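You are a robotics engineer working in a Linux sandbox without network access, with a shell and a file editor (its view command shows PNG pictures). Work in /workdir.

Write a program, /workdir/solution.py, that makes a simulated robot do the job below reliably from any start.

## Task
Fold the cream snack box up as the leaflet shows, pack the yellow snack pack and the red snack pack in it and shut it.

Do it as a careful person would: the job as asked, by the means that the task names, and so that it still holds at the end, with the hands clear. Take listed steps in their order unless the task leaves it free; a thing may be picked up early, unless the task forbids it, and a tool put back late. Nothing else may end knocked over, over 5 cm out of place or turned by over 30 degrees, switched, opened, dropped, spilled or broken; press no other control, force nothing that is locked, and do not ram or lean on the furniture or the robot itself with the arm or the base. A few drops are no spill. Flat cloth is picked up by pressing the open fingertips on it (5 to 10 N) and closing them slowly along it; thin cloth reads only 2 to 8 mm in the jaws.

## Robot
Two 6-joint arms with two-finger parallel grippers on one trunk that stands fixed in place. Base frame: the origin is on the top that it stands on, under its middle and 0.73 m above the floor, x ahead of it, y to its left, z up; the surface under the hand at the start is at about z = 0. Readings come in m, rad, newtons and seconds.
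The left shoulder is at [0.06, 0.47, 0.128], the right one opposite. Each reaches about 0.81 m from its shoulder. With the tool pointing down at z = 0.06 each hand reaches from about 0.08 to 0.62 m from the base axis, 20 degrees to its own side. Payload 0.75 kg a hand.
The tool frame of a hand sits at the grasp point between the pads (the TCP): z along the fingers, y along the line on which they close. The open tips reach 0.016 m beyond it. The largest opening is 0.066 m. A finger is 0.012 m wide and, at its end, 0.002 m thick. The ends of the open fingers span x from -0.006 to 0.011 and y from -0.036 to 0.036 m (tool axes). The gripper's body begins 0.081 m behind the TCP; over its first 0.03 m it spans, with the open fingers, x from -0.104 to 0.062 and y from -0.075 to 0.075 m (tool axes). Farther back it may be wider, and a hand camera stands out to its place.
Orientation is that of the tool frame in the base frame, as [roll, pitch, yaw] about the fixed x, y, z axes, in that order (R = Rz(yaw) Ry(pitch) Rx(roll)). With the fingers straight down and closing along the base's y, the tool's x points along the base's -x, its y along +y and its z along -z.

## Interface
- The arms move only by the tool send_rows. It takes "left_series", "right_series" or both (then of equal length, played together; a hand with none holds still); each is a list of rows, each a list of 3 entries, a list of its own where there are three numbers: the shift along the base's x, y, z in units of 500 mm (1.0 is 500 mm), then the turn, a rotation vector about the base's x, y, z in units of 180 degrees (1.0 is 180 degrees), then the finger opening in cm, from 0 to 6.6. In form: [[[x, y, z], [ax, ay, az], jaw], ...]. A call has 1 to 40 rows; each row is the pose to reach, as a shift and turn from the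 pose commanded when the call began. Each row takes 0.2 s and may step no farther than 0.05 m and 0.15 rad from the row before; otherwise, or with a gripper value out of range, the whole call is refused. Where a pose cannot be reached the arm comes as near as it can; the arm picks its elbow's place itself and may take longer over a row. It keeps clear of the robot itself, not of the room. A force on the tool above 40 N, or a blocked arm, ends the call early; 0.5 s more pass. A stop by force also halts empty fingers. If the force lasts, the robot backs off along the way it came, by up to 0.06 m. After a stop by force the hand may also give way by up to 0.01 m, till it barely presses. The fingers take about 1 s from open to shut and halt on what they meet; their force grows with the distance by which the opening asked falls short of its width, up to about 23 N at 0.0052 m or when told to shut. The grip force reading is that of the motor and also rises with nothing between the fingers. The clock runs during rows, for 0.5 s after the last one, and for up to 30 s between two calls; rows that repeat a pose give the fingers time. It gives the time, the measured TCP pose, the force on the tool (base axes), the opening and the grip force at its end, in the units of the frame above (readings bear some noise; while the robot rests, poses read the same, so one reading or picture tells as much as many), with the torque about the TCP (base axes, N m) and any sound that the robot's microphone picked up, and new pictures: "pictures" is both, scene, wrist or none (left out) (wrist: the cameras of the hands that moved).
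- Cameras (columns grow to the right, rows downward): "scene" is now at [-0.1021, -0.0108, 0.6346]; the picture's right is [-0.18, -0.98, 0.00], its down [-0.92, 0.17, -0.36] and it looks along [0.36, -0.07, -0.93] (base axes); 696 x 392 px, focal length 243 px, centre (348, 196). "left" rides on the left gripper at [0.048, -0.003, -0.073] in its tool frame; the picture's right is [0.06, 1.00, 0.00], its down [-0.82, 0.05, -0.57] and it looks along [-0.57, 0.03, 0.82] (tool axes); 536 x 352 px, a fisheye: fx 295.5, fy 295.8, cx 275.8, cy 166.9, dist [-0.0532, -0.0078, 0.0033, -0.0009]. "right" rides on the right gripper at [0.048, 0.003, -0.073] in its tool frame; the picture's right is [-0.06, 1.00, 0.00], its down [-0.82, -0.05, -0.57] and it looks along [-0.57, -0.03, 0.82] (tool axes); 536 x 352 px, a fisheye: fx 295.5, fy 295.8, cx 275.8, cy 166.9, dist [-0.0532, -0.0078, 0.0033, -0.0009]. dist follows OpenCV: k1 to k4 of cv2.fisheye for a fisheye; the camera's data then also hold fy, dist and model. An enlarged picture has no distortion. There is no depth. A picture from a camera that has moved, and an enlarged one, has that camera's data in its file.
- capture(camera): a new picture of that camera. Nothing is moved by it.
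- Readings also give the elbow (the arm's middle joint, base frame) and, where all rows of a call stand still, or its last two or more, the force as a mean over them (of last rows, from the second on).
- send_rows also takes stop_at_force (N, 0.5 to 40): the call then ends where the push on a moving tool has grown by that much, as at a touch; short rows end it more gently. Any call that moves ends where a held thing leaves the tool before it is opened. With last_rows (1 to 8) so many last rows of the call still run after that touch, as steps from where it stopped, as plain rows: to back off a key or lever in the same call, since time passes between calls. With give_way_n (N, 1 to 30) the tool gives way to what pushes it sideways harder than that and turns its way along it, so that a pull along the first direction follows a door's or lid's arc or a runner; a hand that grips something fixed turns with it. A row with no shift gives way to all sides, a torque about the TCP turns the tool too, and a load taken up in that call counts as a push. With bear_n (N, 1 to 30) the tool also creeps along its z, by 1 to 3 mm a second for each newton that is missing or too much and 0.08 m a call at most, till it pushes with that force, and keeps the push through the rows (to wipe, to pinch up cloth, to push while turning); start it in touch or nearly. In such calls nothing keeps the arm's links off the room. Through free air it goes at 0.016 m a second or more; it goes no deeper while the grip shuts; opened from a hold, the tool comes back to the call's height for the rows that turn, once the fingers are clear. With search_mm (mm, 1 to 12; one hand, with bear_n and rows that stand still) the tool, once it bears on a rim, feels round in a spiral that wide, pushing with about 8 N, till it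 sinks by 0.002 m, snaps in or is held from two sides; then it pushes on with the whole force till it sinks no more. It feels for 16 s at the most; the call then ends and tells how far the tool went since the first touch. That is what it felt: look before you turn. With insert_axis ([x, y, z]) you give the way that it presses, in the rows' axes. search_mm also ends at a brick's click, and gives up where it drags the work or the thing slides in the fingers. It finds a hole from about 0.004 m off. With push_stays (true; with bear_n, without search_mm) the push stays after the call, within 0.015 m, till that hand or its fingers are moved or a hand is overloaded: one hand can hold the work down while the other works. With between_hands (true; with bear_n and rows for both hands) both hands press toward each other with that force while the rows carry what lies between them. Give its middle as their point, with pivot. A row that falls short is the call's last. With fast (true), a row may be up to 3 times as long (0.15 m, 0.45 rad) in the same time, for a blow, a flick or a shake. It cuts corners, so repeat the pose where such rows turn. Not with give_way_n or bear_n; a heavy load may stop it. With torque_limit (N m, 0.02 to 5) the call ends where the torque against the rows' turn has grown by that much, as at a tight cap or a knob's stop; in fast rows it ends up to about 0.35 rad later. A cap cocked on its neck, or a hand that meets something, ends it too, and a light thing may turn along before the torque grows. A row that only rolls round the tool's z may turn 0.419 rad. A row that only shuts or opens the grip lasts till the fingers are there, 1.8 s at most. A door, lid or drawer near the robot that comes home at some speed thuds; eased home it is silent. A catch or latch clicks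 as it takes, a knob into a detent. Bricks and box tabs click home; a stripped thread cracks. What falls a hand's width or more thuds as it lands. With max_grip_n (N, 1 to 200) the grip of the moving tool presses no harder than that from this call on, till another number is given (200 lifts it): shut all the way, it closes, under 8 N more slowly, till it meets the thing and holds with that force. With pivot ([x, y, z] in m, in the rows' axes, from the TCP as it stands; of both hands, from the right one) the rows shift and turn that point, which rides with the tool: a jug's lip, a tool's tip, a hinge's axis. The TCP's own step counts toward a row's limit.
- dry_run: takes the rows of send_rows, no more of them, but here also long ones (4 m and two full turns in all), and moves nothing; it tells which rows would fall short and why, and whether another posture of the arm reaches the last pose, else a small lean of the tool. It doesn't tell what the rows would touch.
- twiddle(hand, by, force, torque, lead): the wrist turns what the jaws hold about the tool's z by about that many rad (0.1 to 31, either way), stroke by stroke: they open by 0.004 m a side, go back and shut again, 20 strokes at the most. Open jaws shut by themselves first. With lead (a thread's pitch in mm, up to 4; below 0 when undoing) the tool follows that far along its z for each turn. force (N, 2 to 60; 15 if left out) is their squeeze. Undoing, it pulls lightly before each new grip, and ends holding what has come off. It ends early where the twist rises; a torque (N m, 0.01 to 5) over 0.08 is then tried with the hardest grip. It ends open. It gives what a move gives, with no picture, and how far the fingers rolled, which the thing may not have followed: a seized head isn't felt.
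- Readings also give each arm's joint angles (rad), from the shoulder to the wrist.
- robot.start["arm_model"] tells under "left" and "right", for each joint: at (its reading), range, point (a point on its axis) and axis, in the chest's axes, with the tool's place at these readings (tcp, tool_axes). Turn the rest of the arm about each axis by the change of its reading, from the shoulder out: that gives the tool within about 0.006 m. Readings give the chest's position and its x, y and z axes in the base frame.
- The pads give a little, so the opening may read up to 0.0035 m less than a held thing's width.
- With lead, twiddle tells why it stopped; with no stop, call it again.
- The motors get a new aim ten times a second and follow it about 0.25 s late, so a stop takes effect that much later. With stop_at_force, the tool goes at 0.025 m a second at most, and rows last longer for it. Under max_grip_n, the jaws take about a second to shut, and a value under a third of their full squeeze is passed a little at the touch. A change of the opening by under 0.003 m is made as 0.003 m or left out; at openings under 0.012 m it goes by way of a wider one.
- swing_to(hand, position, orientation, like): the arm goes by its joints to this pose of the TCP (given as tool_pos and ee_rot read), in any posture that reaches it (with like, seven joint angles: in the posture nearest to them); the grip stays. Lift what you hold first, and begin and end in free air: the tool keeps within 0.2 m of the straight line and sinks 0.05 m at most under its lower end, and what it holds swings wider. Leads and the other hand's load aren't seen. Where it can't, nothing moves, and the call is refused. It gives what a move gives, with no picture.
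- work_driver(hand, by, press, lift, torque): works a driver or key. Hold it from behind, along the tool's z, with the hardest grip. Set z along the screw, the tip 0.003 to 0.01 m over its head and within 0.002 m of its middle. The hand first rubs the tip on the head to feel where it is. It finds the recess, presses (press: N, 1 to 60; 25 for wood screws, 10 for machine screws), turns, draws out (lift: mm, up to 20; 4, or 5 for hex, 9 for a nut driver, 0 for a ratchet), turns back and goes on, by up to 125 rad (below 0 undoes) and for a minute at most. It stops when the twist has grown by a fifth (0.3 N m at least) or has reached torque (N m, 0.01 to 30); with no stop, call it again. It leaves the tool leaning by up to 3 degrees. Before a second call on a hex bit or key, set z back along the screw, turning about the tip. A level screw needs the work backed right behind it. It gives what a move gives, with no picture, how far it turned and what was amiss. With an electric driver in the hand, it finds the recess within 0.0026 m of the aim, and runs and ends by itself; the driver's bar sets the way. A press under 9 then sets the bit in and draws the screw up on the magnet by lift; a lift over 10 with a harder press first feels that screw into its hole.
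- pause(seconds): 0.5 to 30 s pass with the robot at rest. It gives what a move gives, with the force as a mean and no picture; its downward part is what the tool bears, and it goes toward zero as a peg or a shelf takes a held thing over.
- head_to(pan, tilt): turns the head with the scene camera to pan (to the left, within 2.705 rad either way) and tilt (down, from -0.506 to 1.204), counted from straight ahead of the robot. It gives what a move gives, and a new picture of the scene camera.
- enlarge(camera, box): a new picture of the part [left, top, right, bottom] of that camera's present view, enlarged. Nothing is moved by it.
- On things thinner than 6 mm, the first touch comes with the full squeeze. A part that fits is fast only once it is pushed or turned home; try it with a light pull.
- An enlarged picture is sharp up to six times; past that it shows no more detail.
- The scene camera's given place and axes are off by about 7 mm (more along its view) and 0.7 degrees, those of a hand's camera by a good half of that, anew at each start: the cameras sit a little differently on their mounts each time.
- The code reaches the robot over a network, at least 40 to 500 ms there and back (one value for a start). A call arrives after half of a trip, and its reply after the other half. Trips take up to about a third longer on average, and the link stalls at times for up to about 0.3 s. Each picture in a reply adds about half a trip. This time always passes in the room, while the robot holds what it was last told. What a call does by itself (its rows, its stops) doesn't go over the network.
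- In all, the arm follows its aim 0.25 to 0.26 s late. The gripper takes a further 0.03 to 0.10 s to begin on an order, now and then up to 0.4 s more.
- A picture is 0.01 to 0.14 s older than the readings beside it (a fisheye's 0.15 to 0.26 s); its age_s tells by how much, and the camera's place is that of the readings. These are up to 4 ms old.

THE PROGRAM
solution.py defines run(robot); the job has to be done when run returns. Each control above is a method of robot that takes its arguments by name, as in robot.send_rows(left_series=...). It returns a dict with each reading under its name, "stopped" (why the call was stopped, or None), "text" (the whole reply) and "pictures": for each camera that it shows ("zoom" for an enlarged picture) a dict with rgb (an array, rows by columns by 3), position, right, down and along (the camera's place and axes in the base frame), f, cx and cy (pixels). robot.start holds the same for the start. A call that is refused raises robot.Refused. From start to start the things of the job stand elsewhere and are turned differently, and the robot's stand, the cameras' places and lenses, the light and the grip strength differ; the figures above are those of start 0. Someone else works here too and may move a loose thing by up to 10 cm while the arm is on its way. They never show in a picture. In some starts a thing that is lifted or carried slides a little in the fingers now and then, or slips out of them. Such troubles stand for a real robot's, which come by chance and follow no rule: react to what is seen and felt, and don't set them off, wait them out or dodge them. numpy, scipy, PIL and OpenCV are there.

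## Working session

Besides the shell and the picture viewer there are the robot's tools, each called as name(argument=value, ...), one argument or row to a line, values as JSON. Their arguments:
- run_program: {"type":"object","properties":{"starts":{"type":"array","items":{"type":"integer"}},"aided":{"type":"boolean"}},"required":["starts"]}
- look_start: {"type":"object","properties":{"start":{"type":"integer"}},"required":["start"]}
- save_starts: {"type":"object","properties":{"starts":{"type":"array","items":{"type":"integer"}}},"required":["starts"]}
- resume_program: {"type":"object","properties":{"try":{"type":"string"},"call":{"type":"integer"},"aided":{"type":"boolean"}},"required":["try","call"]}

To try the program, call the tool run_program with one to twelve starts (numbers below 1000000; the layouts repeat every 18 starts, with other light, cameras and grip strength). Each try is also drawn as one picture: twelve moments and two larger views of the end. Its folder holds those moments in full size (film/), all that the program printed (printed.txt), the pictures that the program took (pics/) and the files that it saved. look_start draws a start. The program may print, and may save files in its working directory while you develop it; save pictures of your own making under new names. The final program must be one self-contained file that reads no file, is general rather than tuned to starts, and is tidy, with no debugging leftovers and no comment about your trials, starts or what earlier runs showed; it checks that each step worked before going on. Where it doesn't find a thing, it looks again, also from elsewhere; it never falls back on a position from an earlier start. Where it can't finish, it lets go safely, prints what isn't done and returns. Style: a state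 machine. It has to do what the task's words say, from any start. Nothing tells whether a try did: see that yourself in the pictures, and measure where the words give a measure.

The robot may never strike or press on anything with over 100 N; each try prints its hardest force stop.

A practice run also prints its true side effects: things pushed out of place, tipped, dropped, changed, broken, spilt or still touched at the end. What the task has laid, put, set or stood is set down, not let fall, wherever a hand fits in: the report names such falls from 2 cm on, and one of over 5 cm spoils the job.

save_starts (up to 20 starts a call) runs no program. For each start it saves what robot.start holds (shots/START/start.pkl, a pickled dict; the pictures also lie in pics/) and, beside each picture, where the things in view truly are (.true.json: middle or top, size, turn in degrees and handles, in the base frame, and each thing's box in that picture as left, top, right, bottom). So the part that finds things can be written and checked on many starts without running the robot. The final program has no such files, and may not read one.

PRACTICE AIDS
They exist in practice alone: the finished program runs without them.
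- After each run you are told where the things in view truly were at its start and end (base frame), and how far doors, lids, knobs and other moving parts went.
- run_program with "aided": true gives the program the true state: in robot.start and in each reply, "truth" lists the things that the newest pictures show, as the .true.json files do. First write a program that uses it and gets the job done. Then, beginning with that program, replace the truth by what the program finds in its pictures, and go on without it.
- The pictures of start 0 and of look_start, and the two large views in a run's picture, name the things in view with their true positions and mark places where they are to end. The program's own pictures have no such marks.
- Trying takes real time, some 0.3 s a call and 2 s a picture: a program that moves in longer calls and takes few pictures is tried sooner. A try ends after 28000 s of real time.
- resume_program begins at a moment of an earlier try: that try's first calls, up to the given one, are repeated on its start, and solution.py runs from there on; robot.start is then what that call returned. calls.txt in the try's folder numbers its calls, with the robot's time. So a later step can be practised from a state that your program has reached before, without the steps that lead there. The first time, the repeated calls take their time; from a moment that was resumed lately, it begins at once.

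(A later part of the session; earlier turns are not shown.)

```bash
cd /workdir && cat src/h_lid.py src/i_shut.py src/j_shift.py dev/hook.py
```

```text
# ---------------------------------------------------------------- the lid's wings and flap

# The stages of a crimp: the wing's angle, the slant of the jaws to the lid, how far in the rear finger
# bears (mm), how far it leans the lid, and the push along the lid (N).
CRIMP = ((0, 48, 20, 0, 0), (0, 48, 23, 5, 0), (0, 48, 34, 5, 1), (80, 52, 43, 5, 3), (90, 55, 50, 5, 5), (100, 55, 59, 5, 6),
         (112, 61, 58, 5, 3), (130, 71, 57, 5, 2), (150, 81, 55, 5, 2), (168, 86, 53, 5, 1))


def endwise(outward, normal, end, tilts, best):
    """Orientations with the jaws on either face, pointing at a crease or tilted towards its end, and their costs."""
    ways = np.array(list(itertools.product((1, -1), tilts)), float)
    tools = [frame(-outward * np.cos(t) - end * np.sin(t), normal * flip) for flip, t in zip(ways[:, 0], np.radians(ways[:, 1]))]
    return np.array(tools), .01 * np.abs(np.abs(ways[:, 1]) - best)


class Twist(Step):
    """Take a wing or the flap between the fingers and turn it about its crease."""

    def __init__(self, world, name, angle):
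        super().__init__(world)
        self.name, self.angle, panel, up = name, angle, self.box[name], self.box['lid'].out
        self.rest = rests_at(angle - 12) if angle > self.box.angles[name] else self.box.angles[name] * .8
        self.expected = {name: self.rest, 'back wall': self.box.angles['back wall'] * (.7 if name == 'lid flap' else 1)}
        end, tilts, along = (panel.along, (-36, -18, 0, 18, 36), 0.) if name == 'lid flap' else (up, (35, 50, 62, 74), np.sign(panel.along @ up) * .04)
        keys = [Key(panel.at(along, .06) + up * .03 * (name != 'lid flap'), self.box)] + [
            Key(box[name].at(along, .016), box, R) for box, R in map(self.swung, np.linspace(self.box.angles[name], angle, 4))]
        self.roles = self.held(Role([(along, keys, *endwise(panel.out, panel.inner, end, tilts, 0))], .02, ['lid', name]),
                               (-50, 0, 50), (-50, 0, 40), weight=.05)

    def swung(self, angle):
        """The box with the panel at this angle, and the turn that takes it there; the lid goes back as the flap bends."""
        name = self.name
        back = min(max(angle - self.box.angles[name], 0) * .16 * (name == 'lid flap'), max(self.box.angles['back wall'] - 15, 0))
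        box = self.box.bent({name: angle, 'back wall': self.box.angles['back wall'] - back})
        return box, box[name].axes @ self.box[name].axes.T

    def play(self, lead, hold):
        pusher, now = lead.arm, self.box.angles[self.name]

        def way(angle, width, back=0.):
            box, rotation = self.swung(angle)
            return Way(box[self.name].at(lead.label, .014) - rotation @ lead.R[:, 2] * back, rotation @ lead.R, width)

        self.take_up(hold, pusher, way(now, 0, .06).p, lead.R, .04)
        pusher.move([way(now, .04, .06), way(now, .04), way(now, .006)])
        pusher.move([way(angle, .006) for angle in np.linspace(now, self.angle, 25)], step=None)
        self.rig.call('pause', seconds=4)
        self.note('twisted', pusher)
        pusher.go(width=.016)
        pusher.move([way(angle, .016) for angle in np.linspace(self.angle, self.rest, 8)] + [way(self.rest, .03), way(self.rest, .03, .06)])
        self.leave(pusher, hold.arm)


class Crimp(Step):
    """With one finger behind the lid, wedge a standing wing over with the other; then roll on and pinch."""

    def __init__(self, world, name, narrowest):
        super().__init__(world)
        self.name, self.narrowest, self.expected = name, narrowest, {name: 95}
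        flat, up = self.box.bent({name: 0})[name], self.box['lid'].out
        strokes = [(along, [self.stages(along)[i][0] for i in (0, 2, 4, 6, 8, 10)], *endwise(-flat.inner, flat.out, up, (0, 20, 35, 50, 60), 30))
                   for along in (0., np.sign(flat.along @ up) * .025)]
        self.roles = self.held(Role(strokes, OPEN, ['lid', name]), (-50, 0, 50), (-30, 20, 55), (0, 55), .2)

    def stages(self, along):
        """For the approach and each stage: the key, the opening of the jaws and their push."""
        stages, name, now = [], self.name, self.box.angles[self.name]
        for angle, slant, reach, lean, push in CRIMP:
            slant -= np.clip(64 - now, 0, 10) * (angle < 90)
            box = self.box.bent({'back wall': self.box.angles['back wall'] + lean, 'lid': self.box.angles['lid'] + lean / 2})
            flat, bent = box.bent({name: 0})[name], box.bent({name: max(angle, now)})
            rotation = turn(flat.along, slant) @ box.move('lid')[0] @ self.box.move('lid')[0].T
            line, behind = turn(flat.along, slant) @ flat.out, flat.at(along, -reach * MM, -CARD / 2)
            width = OPEN if angle <= 100 else (bent[name].at(along, flat.high[1], -CARD / 2) - behind) @ line
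            stages.append((Key(behind + line * width / 2, bent, rotation), width, -flat.out * push))
        first = stages[0][0]
        return [(first._replace(p=first.p - first.turn @ self.box['lid'].inner * .035), OPEN, np.zeros(3))] + stages

    def play(self, lead, hold):
        pusher, holder = lead.arm, hold.arm
        start, *ways = (Way(key.p, key.turn @ lead.R, width if width == OPEN else max(width - 7 * MM, self.narrowest), force)
                        for key, width, force in self.stages(lead.label))
        self.take_up(hold, pusher, start.p, start.R, OPEN)
        pusher.move([start])
        for way in ways:
            self.rig.move({pusher: [way], holder: [Way(force=-Z * 25 - way.force * [1, 1, 0] * .8)]}, step=.004)
            self.note('crimp', pusher)
        self.rig.call('pause', seconds=4)
        self.rig.move({pusher: [Way(force=np.zeros(3))], holder: [Way(force=-Z * HOLD_FORCE)]})
        pusher.move([Way(ways[5].p, ways[5].R, OPEN), ways[0], start], step=.01)
        self.leave(pusher, holder)


# ---------------------------------------------------------------- packing and shutting

CARRY_HEIGHT, TUCK_WIDTH = .085, .043


class Pack(Step):
    """Take a pack by its width and lay it lengthwise in the box, x mm from the middle."""

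    def __init__(self, world, colour, xs):
        super().__init__(world)
        self.colour, (centre, axes, _) = colour, world.things[colour][0]
        least, strokes = np.degrees(wrap(2 * (self.box.yaw - np.arctan2(axes[1, 0], axes[0, 0]))) / 2), []
        tools, costs = astride(axes[:, 0], tilts=(-32, -18, 0, 18, 32), weight=.8)
        for x, angle in itertools.product(xs, (least, least - 180, least + 180)):
            keys = self.keys(centre, x, angle)
            strokes.append(((x, angle), keys, tools, costs + abs(angle) / 900))
        self.roles = Role(strokes, PACK[0], ['floor', 'left side', 'right side'], ['board', *COLOURS]),

    def keys(self, centre, x, angle):
        grip, goal = centre - Z * 2 * MM, self.box.at(x, 10, 12)
        return ([Key(grip, self.box)] + [Key((grip + (goal - grip) * t) * [1, 1, 0] + Z * CARRY_HEIGHT, self.box, turn(Z, angle * t))
                                         for t in np.linspace(0, 1, 5)] + [Key(goal, self.box, turn(Z, angle))])

    def play(self, lead):
        (x, angle), arm, (centre, axes, _) = lead.label, lead.arm, self.world.things[self.colour][0]
        self.hover(arm, centre, lead.R, OPEN, .045)
        arm.settle()
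        seen = read_label(self.world.hand_view(arm)[0], self.colour, centre + axes @ [0, -LABEL_OFF, PACK[2] / 2])
        turned = np.degrees(rotvec(seen[1] @ axes.T)[2]) if seen else 0
        if not seen or np.linalg.norm(seen[0] - centre) > .015 or abs(turned) > 10:
            raise Retry(f'the {self.colour} snack pack is not where it was')
        self.note('seen %s %.1f' % ((seen[0] - centre) * 1e3, turned), arm)
        grip, *carried, laid = (Way(key.p, key.turn @ turn(Z, turned) @ lead.R) for key in self.keys(seen[0], x, angle - turned))
        arm.go(grip.p + Z * .025, grip.R)
        arm.settle(MM)
        arm.go(grip.p)
        arm.go(width=0., max_grip_n=14)
        if abs(arm.opening() - PACK[0]) > 6 * MM:
            raise Retry(f'the {self.colour} snack pack is not between the fingers')
        arm.bias = np.zeros(6)
        arm.move(carried, step=.03, carrying=True)
        arm.settle()
        self.note('over', arm)
        arm.move([Way(laid.p + Z * 8 * MM), Way(laid.p, force=-Z * 3)], carrying=True)
        arm.go(width=.062, force=np.zeros(3), max_grip_n=200)
        self.leave(arm)


class Shut(Step):
    """One hand lowers the lid and then backs the box; the other holds it first, and then tucks the flap in."""

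    expected = dict(zip(LID, (88, 92, 87)))

    def __init__(self, world):
        super().__init__(world)
        now, back = self.box.angles['lid'], self.box.R @ Y
        self.boxes = self.through(LID[:2], np.maximum([(66, 30), (84, 39), (90, 46), (90, 56)], (0, now)), 6)
        self.leans = [turn(self.box.R @ X, -np.interp(box.bend(LID[:2]), (60, 135), (56, 40))) for box in self.boxes]
        self.early = sum(box.angles['lid'] <= max(46, now) + .01 for box in self.boxes)
        pokers = np.array([turn(back, tilt) @ turn(Z, roll) @ frame(-Z, back) for tilt in (0, -20, 20) for roll in range(0, 360, 30)])
        keys = [Key(behind_face(box['lid'], 0, .085, finger(lean @ pokers[0])) - box['lid'].inner * .004, box, lean)
                for i in (0, self.early // 2, self.early - 1, -1) for box, lean in [(self.boxes[i], self.leans[i])]]
        tucks = [key for key, *_ in self.tucking(self.box)]
        keys = [keys[0]._replace(p=self.clear_behind(keys[0].p)), *keys[1:], Key(self.box.at(0, 100, 30), tucks[4].box, self.leans[-1])]
        pinches = []
        for side, sign in SIDES.items():
            tools, costs = astride(self.box.R @ X * sign, tilts=(-44, -32, 32, 44), weight=0)
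            fit = (tools[:, 2, 0] > 0) & (tools[..., 2] @ back > 0)
            pinches.append((side, [Key(self.box.at(94 * sign, -38, 30), key.box) for key in keys[:3]], tools[fit], costs[fit]))
        self.roles = (Role([(None, keys, pokers, np.repeat([0, .1, .1], 12))], 0., LID),
                      Role(pinches, .01, ['floor', 'left side', 'right side', 'left front ear', 'right front ear'] + FRONT,
                           meets=[(0, 0), (1, 0), (2, 0)]),
                      Role([(None, [key._replace(p=key.p + Z * .004) for key in tucks[:5:2]], *astride(back, weight=.6))],
                           TUCK_WIDTH, LID[1:] + FRONT, meets=[(3, 0), (4, 0), (4, 2)]))

    def clear_behind(self, p):
        back = self.box.R @ Y
        return p + back * (((self.box.corners(family('lid')) - p) @ back).max() + .022)

    @staticmethod
    def tucking(standing):
        """The key, the opening of the jaws and their push at each stage, astride the flap's crease."""
        stages, now, across = [], min(standing.angles['lid flap'], 80), standing.R @ X
        for lid, flap, push in ((56, now, 0), (62, now + 4, 0), (68, 85, 3), (70, 106, 6), (81, 106, 6)):
            box = standing.bent(dict(zip(LID, (90, lid, flap))))
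            low, top = box['lid flap'].at(0, .025, -CARD / 2), box['lid']
            out, inner = (low - top.at(0, 0, -CARD / 2)) @ top.axes[:, 1:]
            out -= np.sqrt((TUCK_WIDTH - 1.5 * MM) ** 2 - inner ** 2)
            high = top.at(0, out, -CARD / 2)
            _, y, z = (high - low) @ box.R
            stages.append((Key((low + high) / 2, box, turn(across, np.degrees(np.arctan2(z, y)))), TUCK_WIDTH,
                           box['lid flap'].inner * push - Z * min(push, 1.5)))
        for lid, press in (82, 2), (89, 3):
            box, lean = standing.bent(dict(zip(LID, (90, lid, 90)))), turn(across, 10)
            stages.append((Key(box['lid'].at(0, out + .002, -CARD / 2) - lean @ box.R @ Y * .032, box, lean), WIDE, -Z * press))
        return stages

    def play(self, lead, pinch, tuck):
        pusher, holder, world, spot = lead.arm, pinch.arm, self.world, self.box.at(94 * SIDES[pinch.label], -38, 30)
        ways = [Way(behind_face(box['lid'], 0, .085, finger(lean @ lead.R)), lean @ lead.R, 0., box['lid'].inner * 3)
                for box, lean in zip(self.boxes, self.leans)]
        start = self.clear_behind(ways[0].p)
        self.hover(holder, spot, pinch.R, .03)
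        self.hover(pusher, start, ways[0].R)
        world.confirm()
        holder.go(spot)
        holder.settle()
        holder.go(width=0.)
        holder.go(force=-Z * 8)
        pusher.go(start)
        pusher.move(ways[:self.early], step=None)
        self.note('lowered', pusher)
        holder.move([Way(force=np.zeros(3)), Way(width=.02), Way(spot - pinch.R[:, 2] * .07)])
        pusher.move(ways[self.early - 1:], step=None)

        def stages():
            world.look(dict(zip(LID[:2], (90, 56))), wary=False)
            if np.linalg.norm(world.box.centre - self.box.centre) > .04 or world.box.bend(LID[:2]) < 125:
                raise Retry('the lid has not come down')
            return [Way(key.p, key.turn @ world.box.R @ self.box.R.T @ tuck.R, width, force) for key, width, force in self.tucking(world.box)]

        world.box = self.boxes[-1].bent({'lid': 47})
        first, second, *_ = stages()
        self.hover(holder, first.p, first.R, TUCK_WIDTH, .04)
        holder.move([first, second], step=.01)
        self.note('astride', holder)
        _, _, *rest = stages()
        back, behind = world.box.R @ Y, behind_face(world.box.bent({'back wall': 90})['back wall'], 0, .03, finger(pusher.R))
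        pusher.move([Way(pusher.p + Z * .012, force=np.zeros(3)), Way(behind + back * .025 + Z * .06), Way(behind + back * .02), Way(behind)])
        for i, way in enumerate(rest):
            self.rig.move({holder: [way], pusher: [Way(force=-back * max(way.force @ back - 1.5, 0))]}, step=.005)
            if i in (1, 2):
                pusher.settle()
                holder.settle()
            self.note('tuck', holder)
        pusher.go(pusher.p + back * .015)
        world.box = world.box.bent(self.expected)
        self.leave(pusher, holder)


class PressShut(Step):
    """Press down a lid whose flap is in."""

    expected = Shut.expected

    def __init__(self, world):
        super().__init__(world)
        self.spot = self.box.at(0, -58, 54)
        self.roles = Role([(None, [Key(self.spot + Z * .025, self.box)], POKERS[0], 6 * POKERS[1])], 0., LID),

    def play(self, lead):
        self.hover(lead.arm, self.spot, lead.R)
        self.world.confirm()
        lead.arm.move([Way(self.spot + Z * .035), Way(self.spot + Z * sole(finger(lead.R)), force=-Z * 4)], step=.006)
        self.leave(lead.arm)


# ---------------------------------------------------------------- shifting the box to where the hands get at it

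def latched(box):
    return box.angles['front wall'] > 82 and box.bend(FRONT) > 258


class Drag(Step):
    """Slide the box with a fingertip on each of two panels that lie flat."""

    def __init__(self, world, goal):
        super().__init__(world)
        self.goal, boxes = goal, [self.box.toward(goal, t) for t in (0, .5, 1)]
        flat = [name for name in PANELS if self.box.corners([name])[:, 2].max() < 5 * MM]
        spots = [(x, y) for name, ys in (('inner wall', [-168]), ('floor', [-45, 45]), ('lid', [170, 230])) if name in flat
                 for y in ys for x in (-50, 50)]
        strokes = [(spot, [Key(box.at(*spot, 3), box) for box in boxes], *POKERS) for spot in spots]
        self.roles = [Role(strokes, 0., flat, meets=[(k, k) for k in range(len(boxes) + 1)])] * 2

    @staticmethod
    def jointly(lead, helper):
        return .1 * (150 / (np.hypot(*np.subtract(lead, helper)) + 1)) ** 2

    def play(self, *parts):
        for arm, spot, R in parts:
            self.hover(arm, self.box.at(*spot, 3), R)
        self.world.confirm()
        n, ways = int(max(np.linalg.norm(self.goal.at(*spot) - self.box.at(*spot)) for _, spot, _ in parts) / .008) + 3, {}
        for arm, spot, _ in parts:
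            self.press(arm, self.box.at(*spot, 3), 7)
            shifts = [self.box.toward(self.goal, t).at(*spot) - self.box.at(*spot) for t in np.linspace(0, 1, n)]
            ways[arm] = [Way(arm.p + b, force=arm.force + unit(b - a + Z * 1e-9) * 4) for a, b in zip(shifts, shifts[1:])]
        self.rig.move(ways, step=None)
        self.world.box = self.goal
        self.rig.move({arm: [Way(arm.pose()[0], force=-Z * 5), Way(force=np.zeros(3)), Way(arm.pose()[0] + Z * .01)] for arm in ways})
        self.leave(*ways)


class Carry(Step):
    """Slide the box by one of its walls."""

    def __init__(self, world, goal):
        super().__init__(world)
        self.goal, strokes = goal, []
        for name, along in itertools.product(('front wall', 'left side', 'right side'), (0, -.045, .045)):
            label = name, (along, .032, .0034 * (name == 'front wall'))
            tools, costs = astride(unit(-self.box[name].inner * [1, 1, 0]))
            strokes.append((label, self.keys(*label, 4), tools, costs + 2 * abs(along)))
        self.roles = Role(strokes, .02, ['floor', 'left side', 'right side', 'left front ear', 'right front ear'] + FRONT, COLOURS),

    def keys(self, name, grip, count):
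        return [Key(box[name].at(*grip), box, box.R @ self.box.R.T) for box in (self.box.toward(self.goal, t) for t in np.linspace(0, 1, count))]

    def play(self, lead):
        arm, (grip, *ways) = lead.arm, (Way(key.p, key.turn @ lead.R) for key in self.keys(*lead.label, 16))
        self.hover(arm, grip.p, grip.R, .03)
        self.world.confirm()
        arm.go(grip.p + Z * .025)
        arm.settle()
        arm.move([grip])
        arm.go(width=0.)
        if not .5 * MM < arm.opening() < 16 * MM:
            raise Retry('the wall is not between the fingers')
        arm.move(ways)
        arm.settle()
        arm.go(width=.024)
        self.world.box = self.goal
        self.leave(arm)


def box_gap(world, boxes, R, t):
    """The least gap round the box in these states, were it turned and shifted; flat card passes under the robot."""
    points = np.vstack([box.rim()[0][::4] for box in boxes])
    points = points[np.unique((points / .004).round(), axis=0, return_index=True)[1]]
    at = points @ np.swapaxes(R, -1, -2) + t[..., None, :]
    return np.minimum(distance(at, world.but(*world.packed())).min(-1), from_robot(at[..., points[:, 2] > 6 * MM, :]).min(-1, initial=1) - 4 * MM)


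def site_cost(step, R, t):
    """What it costs to have the box there during the step: what is worked on has to lie on the table."""
    lead = step.roles[0]
    low = step.box.corners(['floor', *lead.touched])
    at = low[low[:, 2] < .02] @ np.swapaxes(R, -1, -2) + t[..., None, :]
    return crowding(box_gap(step.world, lead.boxes, R, t), .02) + crowding(step.world.on_table(at).min(-1))


def shifts_for(step, cost):
    """Places at which the step would cost clearly less than this and to which the box can slide, best first."""
    world, box, (lead, *helpers) = step.world, step.box, step.roles
    floor = min(box_gap(world, [box], np.eye(3), np.zeros(3)), 8 * MM) - 2 * MM
    found = [(cost, None)]

    def weigh(candidates, count):
        turns = wrap(candidates[:, 2] - box.yaw)
        R = about(2, turns)
        t = candidates * [1, 1, 0] - R @ box.centre
        fixed = .35 + np.linalg.norm(candidates[:, :2] - box.centre[:2], axis=1) + .1 * np.abs(turns) + site_cost(step, R, t)
        open_ = np.flatnonzero(fixed < min(found)[0])
        ease = [[role.postures(arm, role.ways[::len(role.ways) // 70 + 1], R[open_], t[open_])[1].min(-1) for arm in world.rig.arms]
                for role in step.roles]
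        estimate = fixed[open_] + np.min(ease[0] + .6 * sum(np.flip(helper, 0) for helper in ease[1:]), 0)
        for guess, i in sorted(zip(estimate, open_)):
            best, goal = min(found)[0], box.placed(*candidates[i])
            if guess > best or count <= 0:
                break
            way = [box.toward(goal, part) for part in np.linspace(.1, 1, 8)]
            if box_gap(world, way, np.eye(3), np.zeros(3)) > floor:
                more, parts = step.cast(R[i], t[i], min(best + .25, cost) - fixed[i])
                found.extend([(fixed[i] + more, tuple(candidates[i]))] * bool(parts))
                count -= 1

    weigh(places(np.arange(.06, .31, .02), np.arange(-.3, .31, .02), box.yaw + np.radians(np.arange(-72, 73, 12))), 120)
    if min(found)[1]:
        weigh(around(np.array(min(found)[1]), .01, 1, .1), 14)
    return [(total, box.placed(*place)) for total, place in sorted(found) if place]


# ---- dev hook (truth)
import time as _t
np.set_printoptions(precision=1,suppress=True,linewidth=200)
LOG=open('log.txt','w')
def log(*a): print(*a,file=LOG,flush=True)
SG={'left':np.array([-1,1,1,-1,1,-1]),'right':np.ones(6)}
OFF={'left':np.radians([.62,.48,.05,-3.68,.9,.85]),'right':np.radians([-.7,-.12,.18,1.72,-3.01,-1.4])}
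BASE={'left':np.array([-.2,-5.6,-2.3])/1000,'right':np.array([-10.6,.8,.5])/1000}
SHORT={'left side':'LS','right side':'RS','left front ear':'LF','right front ear':'RF','left back ear':'LB','right back ear':'RB','front wall':'F','wall top':'T','inner wall':'I','back wall':'B','lid':'L','lid flap':'P','left lid wing':'LW','right lid wing':'RW'}
def tent(c,yaw):
    R=about(2,yaw);c=np.array([c[0],c[1],.1325])
    return [(c+R@Y*s*.0483,R@turn(X,s*20),np.array([.21,.003,.141])) for s in (1,-1)]
class Dev(Packer):
    ZY=0;HIDE=();n=0;T={};A={}
    def start(s,resumed=False):
        call=s.rig.call
        def counted(name,**k):
            s.n+=1;r=call(name,**k)
            if r.get('stopped'): log('!!',s.n,r['stopped'])
            for l in r['text'].split('\n'):
                if 'click' in l or 'out of reach' in l or 'thud' in l or 'short' in l: log('TEXT',s.n,l[:200])
            return r
        s.rig.call=counted
        for a in s.rig.arms: a.offset=OFF[a.side]*SG[a.side];a.shift=BASE[a.side];a.forget()
        s.truth(s.rig.robot.start)
        if not resumed: s.truth(s.rig.call('head_to',pan=0,tilt=1.2))
        s.look()
        for a in s.rig.arms: s.park(a)
        s.look()
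    def truth(s,r):
        seen={}
        for x in r.get('truth',[]):
            s.T[x['name']]=x
            if 'now' in x: s.A[x['name'][16:]]=seen[x['name'][16:]]=x['now']
        return s.state(seen)
    def state(s,seen=None):
        b=s.T.get('cream snack box');seen=s.A if seen is None else seen
        return ' '.join(('%s%.0f' if abs(seen[k])>10 else '%s%.1f')%(SHORT[k],seen[k]) for k in SHORT if abs(seen.get(k,0))>.3 and SHORT[k] not in s.HIDE)+(' @%d,%d,%d %d/%d'%(*np.array(b['centre'])*1000,b['yaw'],b['tilt']) if b else '')
    def look(s):
        r=s.rig.call('capture',camera='scene');s.cam=r['pictures']['scene'];s.truth(r);b=s.T['cream snack box'];B=Box(*b['centre'][:2],np.radians(b['yaw']))
        t=s.state()
        s.box=Box(*b['centre'][:2],np.radians(b['yaw']),dict(s.A));log(s.n,'LOOK',t)
        l=s.T.get('box leaflet');s.things={'leaflet':tent(l['centre'],np.radians(l['yaw']))} if l else {}
        for k,n in(('small board','board'),('red snack pack','red'),('yellow snack pack','yellow')):
            if k in s.T:
                t=s.T[k];s.things[n]=[(np.array(t['centre']),about(2,np.radians(t['yaw'])),np.array(t['size'])/2)]
                if n!='board' and np.linalg.norm(t['centre']-s.box.centre)<.12: log('   ',n,s.box.R.T@(t['centre']-s.box.centre)*1e3,t['yaw']-b['yaw'],t['tilt'])
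    def confirm(s): pass
    def relocate(s):
        s.zoom();b=s.T['cream snack box'];s.box=s.box.placed(*b['centre'][:2],np.radians(b['yaw']))
    def leave(s,plan):
        for arm in plan[2],plan[4]: s.lift_off(arm)
        log('left',s.zoom())
        for arm in plan[2],plan[4]: s.park(arm)
    def preset(s,**k): s.A.update({n:k[v] for n,v in SHORT.items() if v in k})
    def zoom(s,p=None,half=110):
        c=s.rig.call('capture',camera='scene')['pictures']['scene'] if not hasattr(s,'cam') else s.cam;s.cam=c
        d=(s.box.at(0,s.ZY,s.ZY*.6) if p is None else p)-c['position'];u=np.array([c['cx'],c['cy']])+c['f']*np.array([d@c['right'],d@c['down']])/(d@c['along'])
        h=np.array([half,half*.563]);u=np.clip(u,h,[696,392]-h)
        return s.truth(s.rig.call('enlarge',camera='scene',box=[int(v) for v in (*(u-h),*(u+h))]))
    def note(s,tag,a):
        p=a.pose()[0];R=s.box.R.T
        log(s.n,tag,a.side[0],R@(p-s.box.centre)*1e3,'e',R@(p-a.p)*1e3,'F',R@-a.felt(),'w%.0f g%.0f'%(a.opening()*1e3,s.rig.reply[a.side+'_gripper_force']),s.zoom())
    def tell(s,plan):
        c,label,p,R,h,spot,Rh=plan;label=label if np.ndim(label)<2 else (s.box.R.T@label[:,2]).round(2)*10;B=s.box.R.T
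        log('PLAN %.2f'%c,label,p.side,'z',(B@R[:,2]).round(2)*10,'x',(B@R[:,0]).round(2)*10,'hold',B@(spot-s.box.centre)*1e3,'z',(B@Rh[:,2]).round(2)*10);return plan
```

```bash
cd /workdir; ls dev old old/src_ctx5; cat dev/v2.py; cat dev/e40.py
```

```text
dev:
e1.py
e10.py
e11.py
e12.py
e13.py
e14.py
e15.py
e16.py
e17.py
e18.py
e19.py
e2.py
e20.py
e21.py
e22.py
e23.py
e24.py
e25.py
e26.py
e27.py
e28.py
e29.py
e3.py
e30.py
e31.py
e32.py
e33.py
e34.py
e35.py
e36.py
e37.py
e38.py
e39.py
e4.py
e40.py
e5.py
e6.py
e7.py
e8.py
e9.py
fit24.pkl
fit6.pkl
hook.py
kin.py
lay.py
lib0.py
lib1.py
lib2.py
log.txt
o1.py
o2.py
o3.py
off.py
t1.py
t2.py
t3.py
t4.py
t5.py
t6.py
t7.py
t8.py
t9.py
v1.py
v2.py
v3.py
v4.py
vis0.py

old:
src_ctx5

old/src_ctx5:
a_geom.py
b_rig.py
c_plan.py
f_hands.py
g_fold.py
h_lid.py
i_shut.py
j_pack.py
import pickle,json,glob,time,sys
for f in ('a_geom','d_see'): exec(open(f'src/{f}.py').read())
np.set_printoptions(precision=1,suppress=True,linewidth=200)
def truth(n):
    T={}
    for f in glob.glob(f'shots/{n}/pics/*.true.json'):
        d=json.load(open(f));d=d if isinstance(d,list) else d.get('things',d)
        for t in d: T[t['name']]=t
    return T
def draw(v,box,k=1):
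    o=Outline(v,box);im=cv2.resize(v.rgb[...,::-1],None,fx=k,fy=k,interpolation=cv2.INTER_CUBIC);c=o.clarity(v)
    for u,w,cc in zip(o.at,o.weight,c):
        if w>0: cv2.circle(im,(int((u.real+.5)*k*16-8),int((u.imag+.5)*k*16-8)),14,(0,200,0) if cc>.3 else (0,0,255),-1,cv2.LINE_AA,4)
    return im
if __name__=='__main__':
  print(len(RIM_AT))
  for n in range(18):
    T=truth(n);v=View(pickle.load(open(f'shots/{n}/start.pkl','rb'))['pictures']['scene']);t=time.time()
    C=places(np.arange(-.05,.36,.02),np.arange(-.4,.41,.02),np.radians(np.arange(0,360,6)))
    b=search_box(v,Box(.15,0.,0.),C,.02);o=Outline(v,b);B=T['cream snack box']
    print(n,(b.centre-B['centre'])[:2]*1e3,'%.1f'%np.degrees(wrap(b.yaw-np.radians(B['yaw']))),'%.2f %d'%o.share(v),'%.1fs'%(time.time()-t),end=' | ' if n%3<2 else '\n')
import pickle
def run(robot):
    f=Dev(Rig(robot));f.truth(robot.start);D={}
    for a in f.rig.arms: f.park(a)
    r=f.rig.call('head_to',pan=0,tilt=1.2);f.truth(r);c=r['pictures']['scene'];D['scene']=c
    def z(p,m):
        d=p-np.array(c['position']);u=np.array([c['cx'],c['cy']])+c['f']*np.array([d@c['right'],d@c['down']])/(d@c['along'])
        h=np.array([1,.563])*m*c['f']/(d@c['along']);u=np.clip(u,h,[696,392]-h)
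        r=f.rig.call('enlarge',camera='scene',box=[int(v) for v in (*(u-h),*(u+h))]);f.truth(r);return r['pictures']['zoom']
    D['packs']=z((np.array(f.T['red snack pack']['centre'])+f.T['yellow snack pack']['centre'])/2,.2)
    b=f.T['cream snack box'];D['box']=z(Box(*b['centre'][:2],np.radians(b['yaw'])).at(0,70),.36)
    D['T']=f.T;D['reply']={k:v for k,v in f.rig.reply.items() if k!='pictures'};pickle.dump(D,open('data.pkl','wb'))
```

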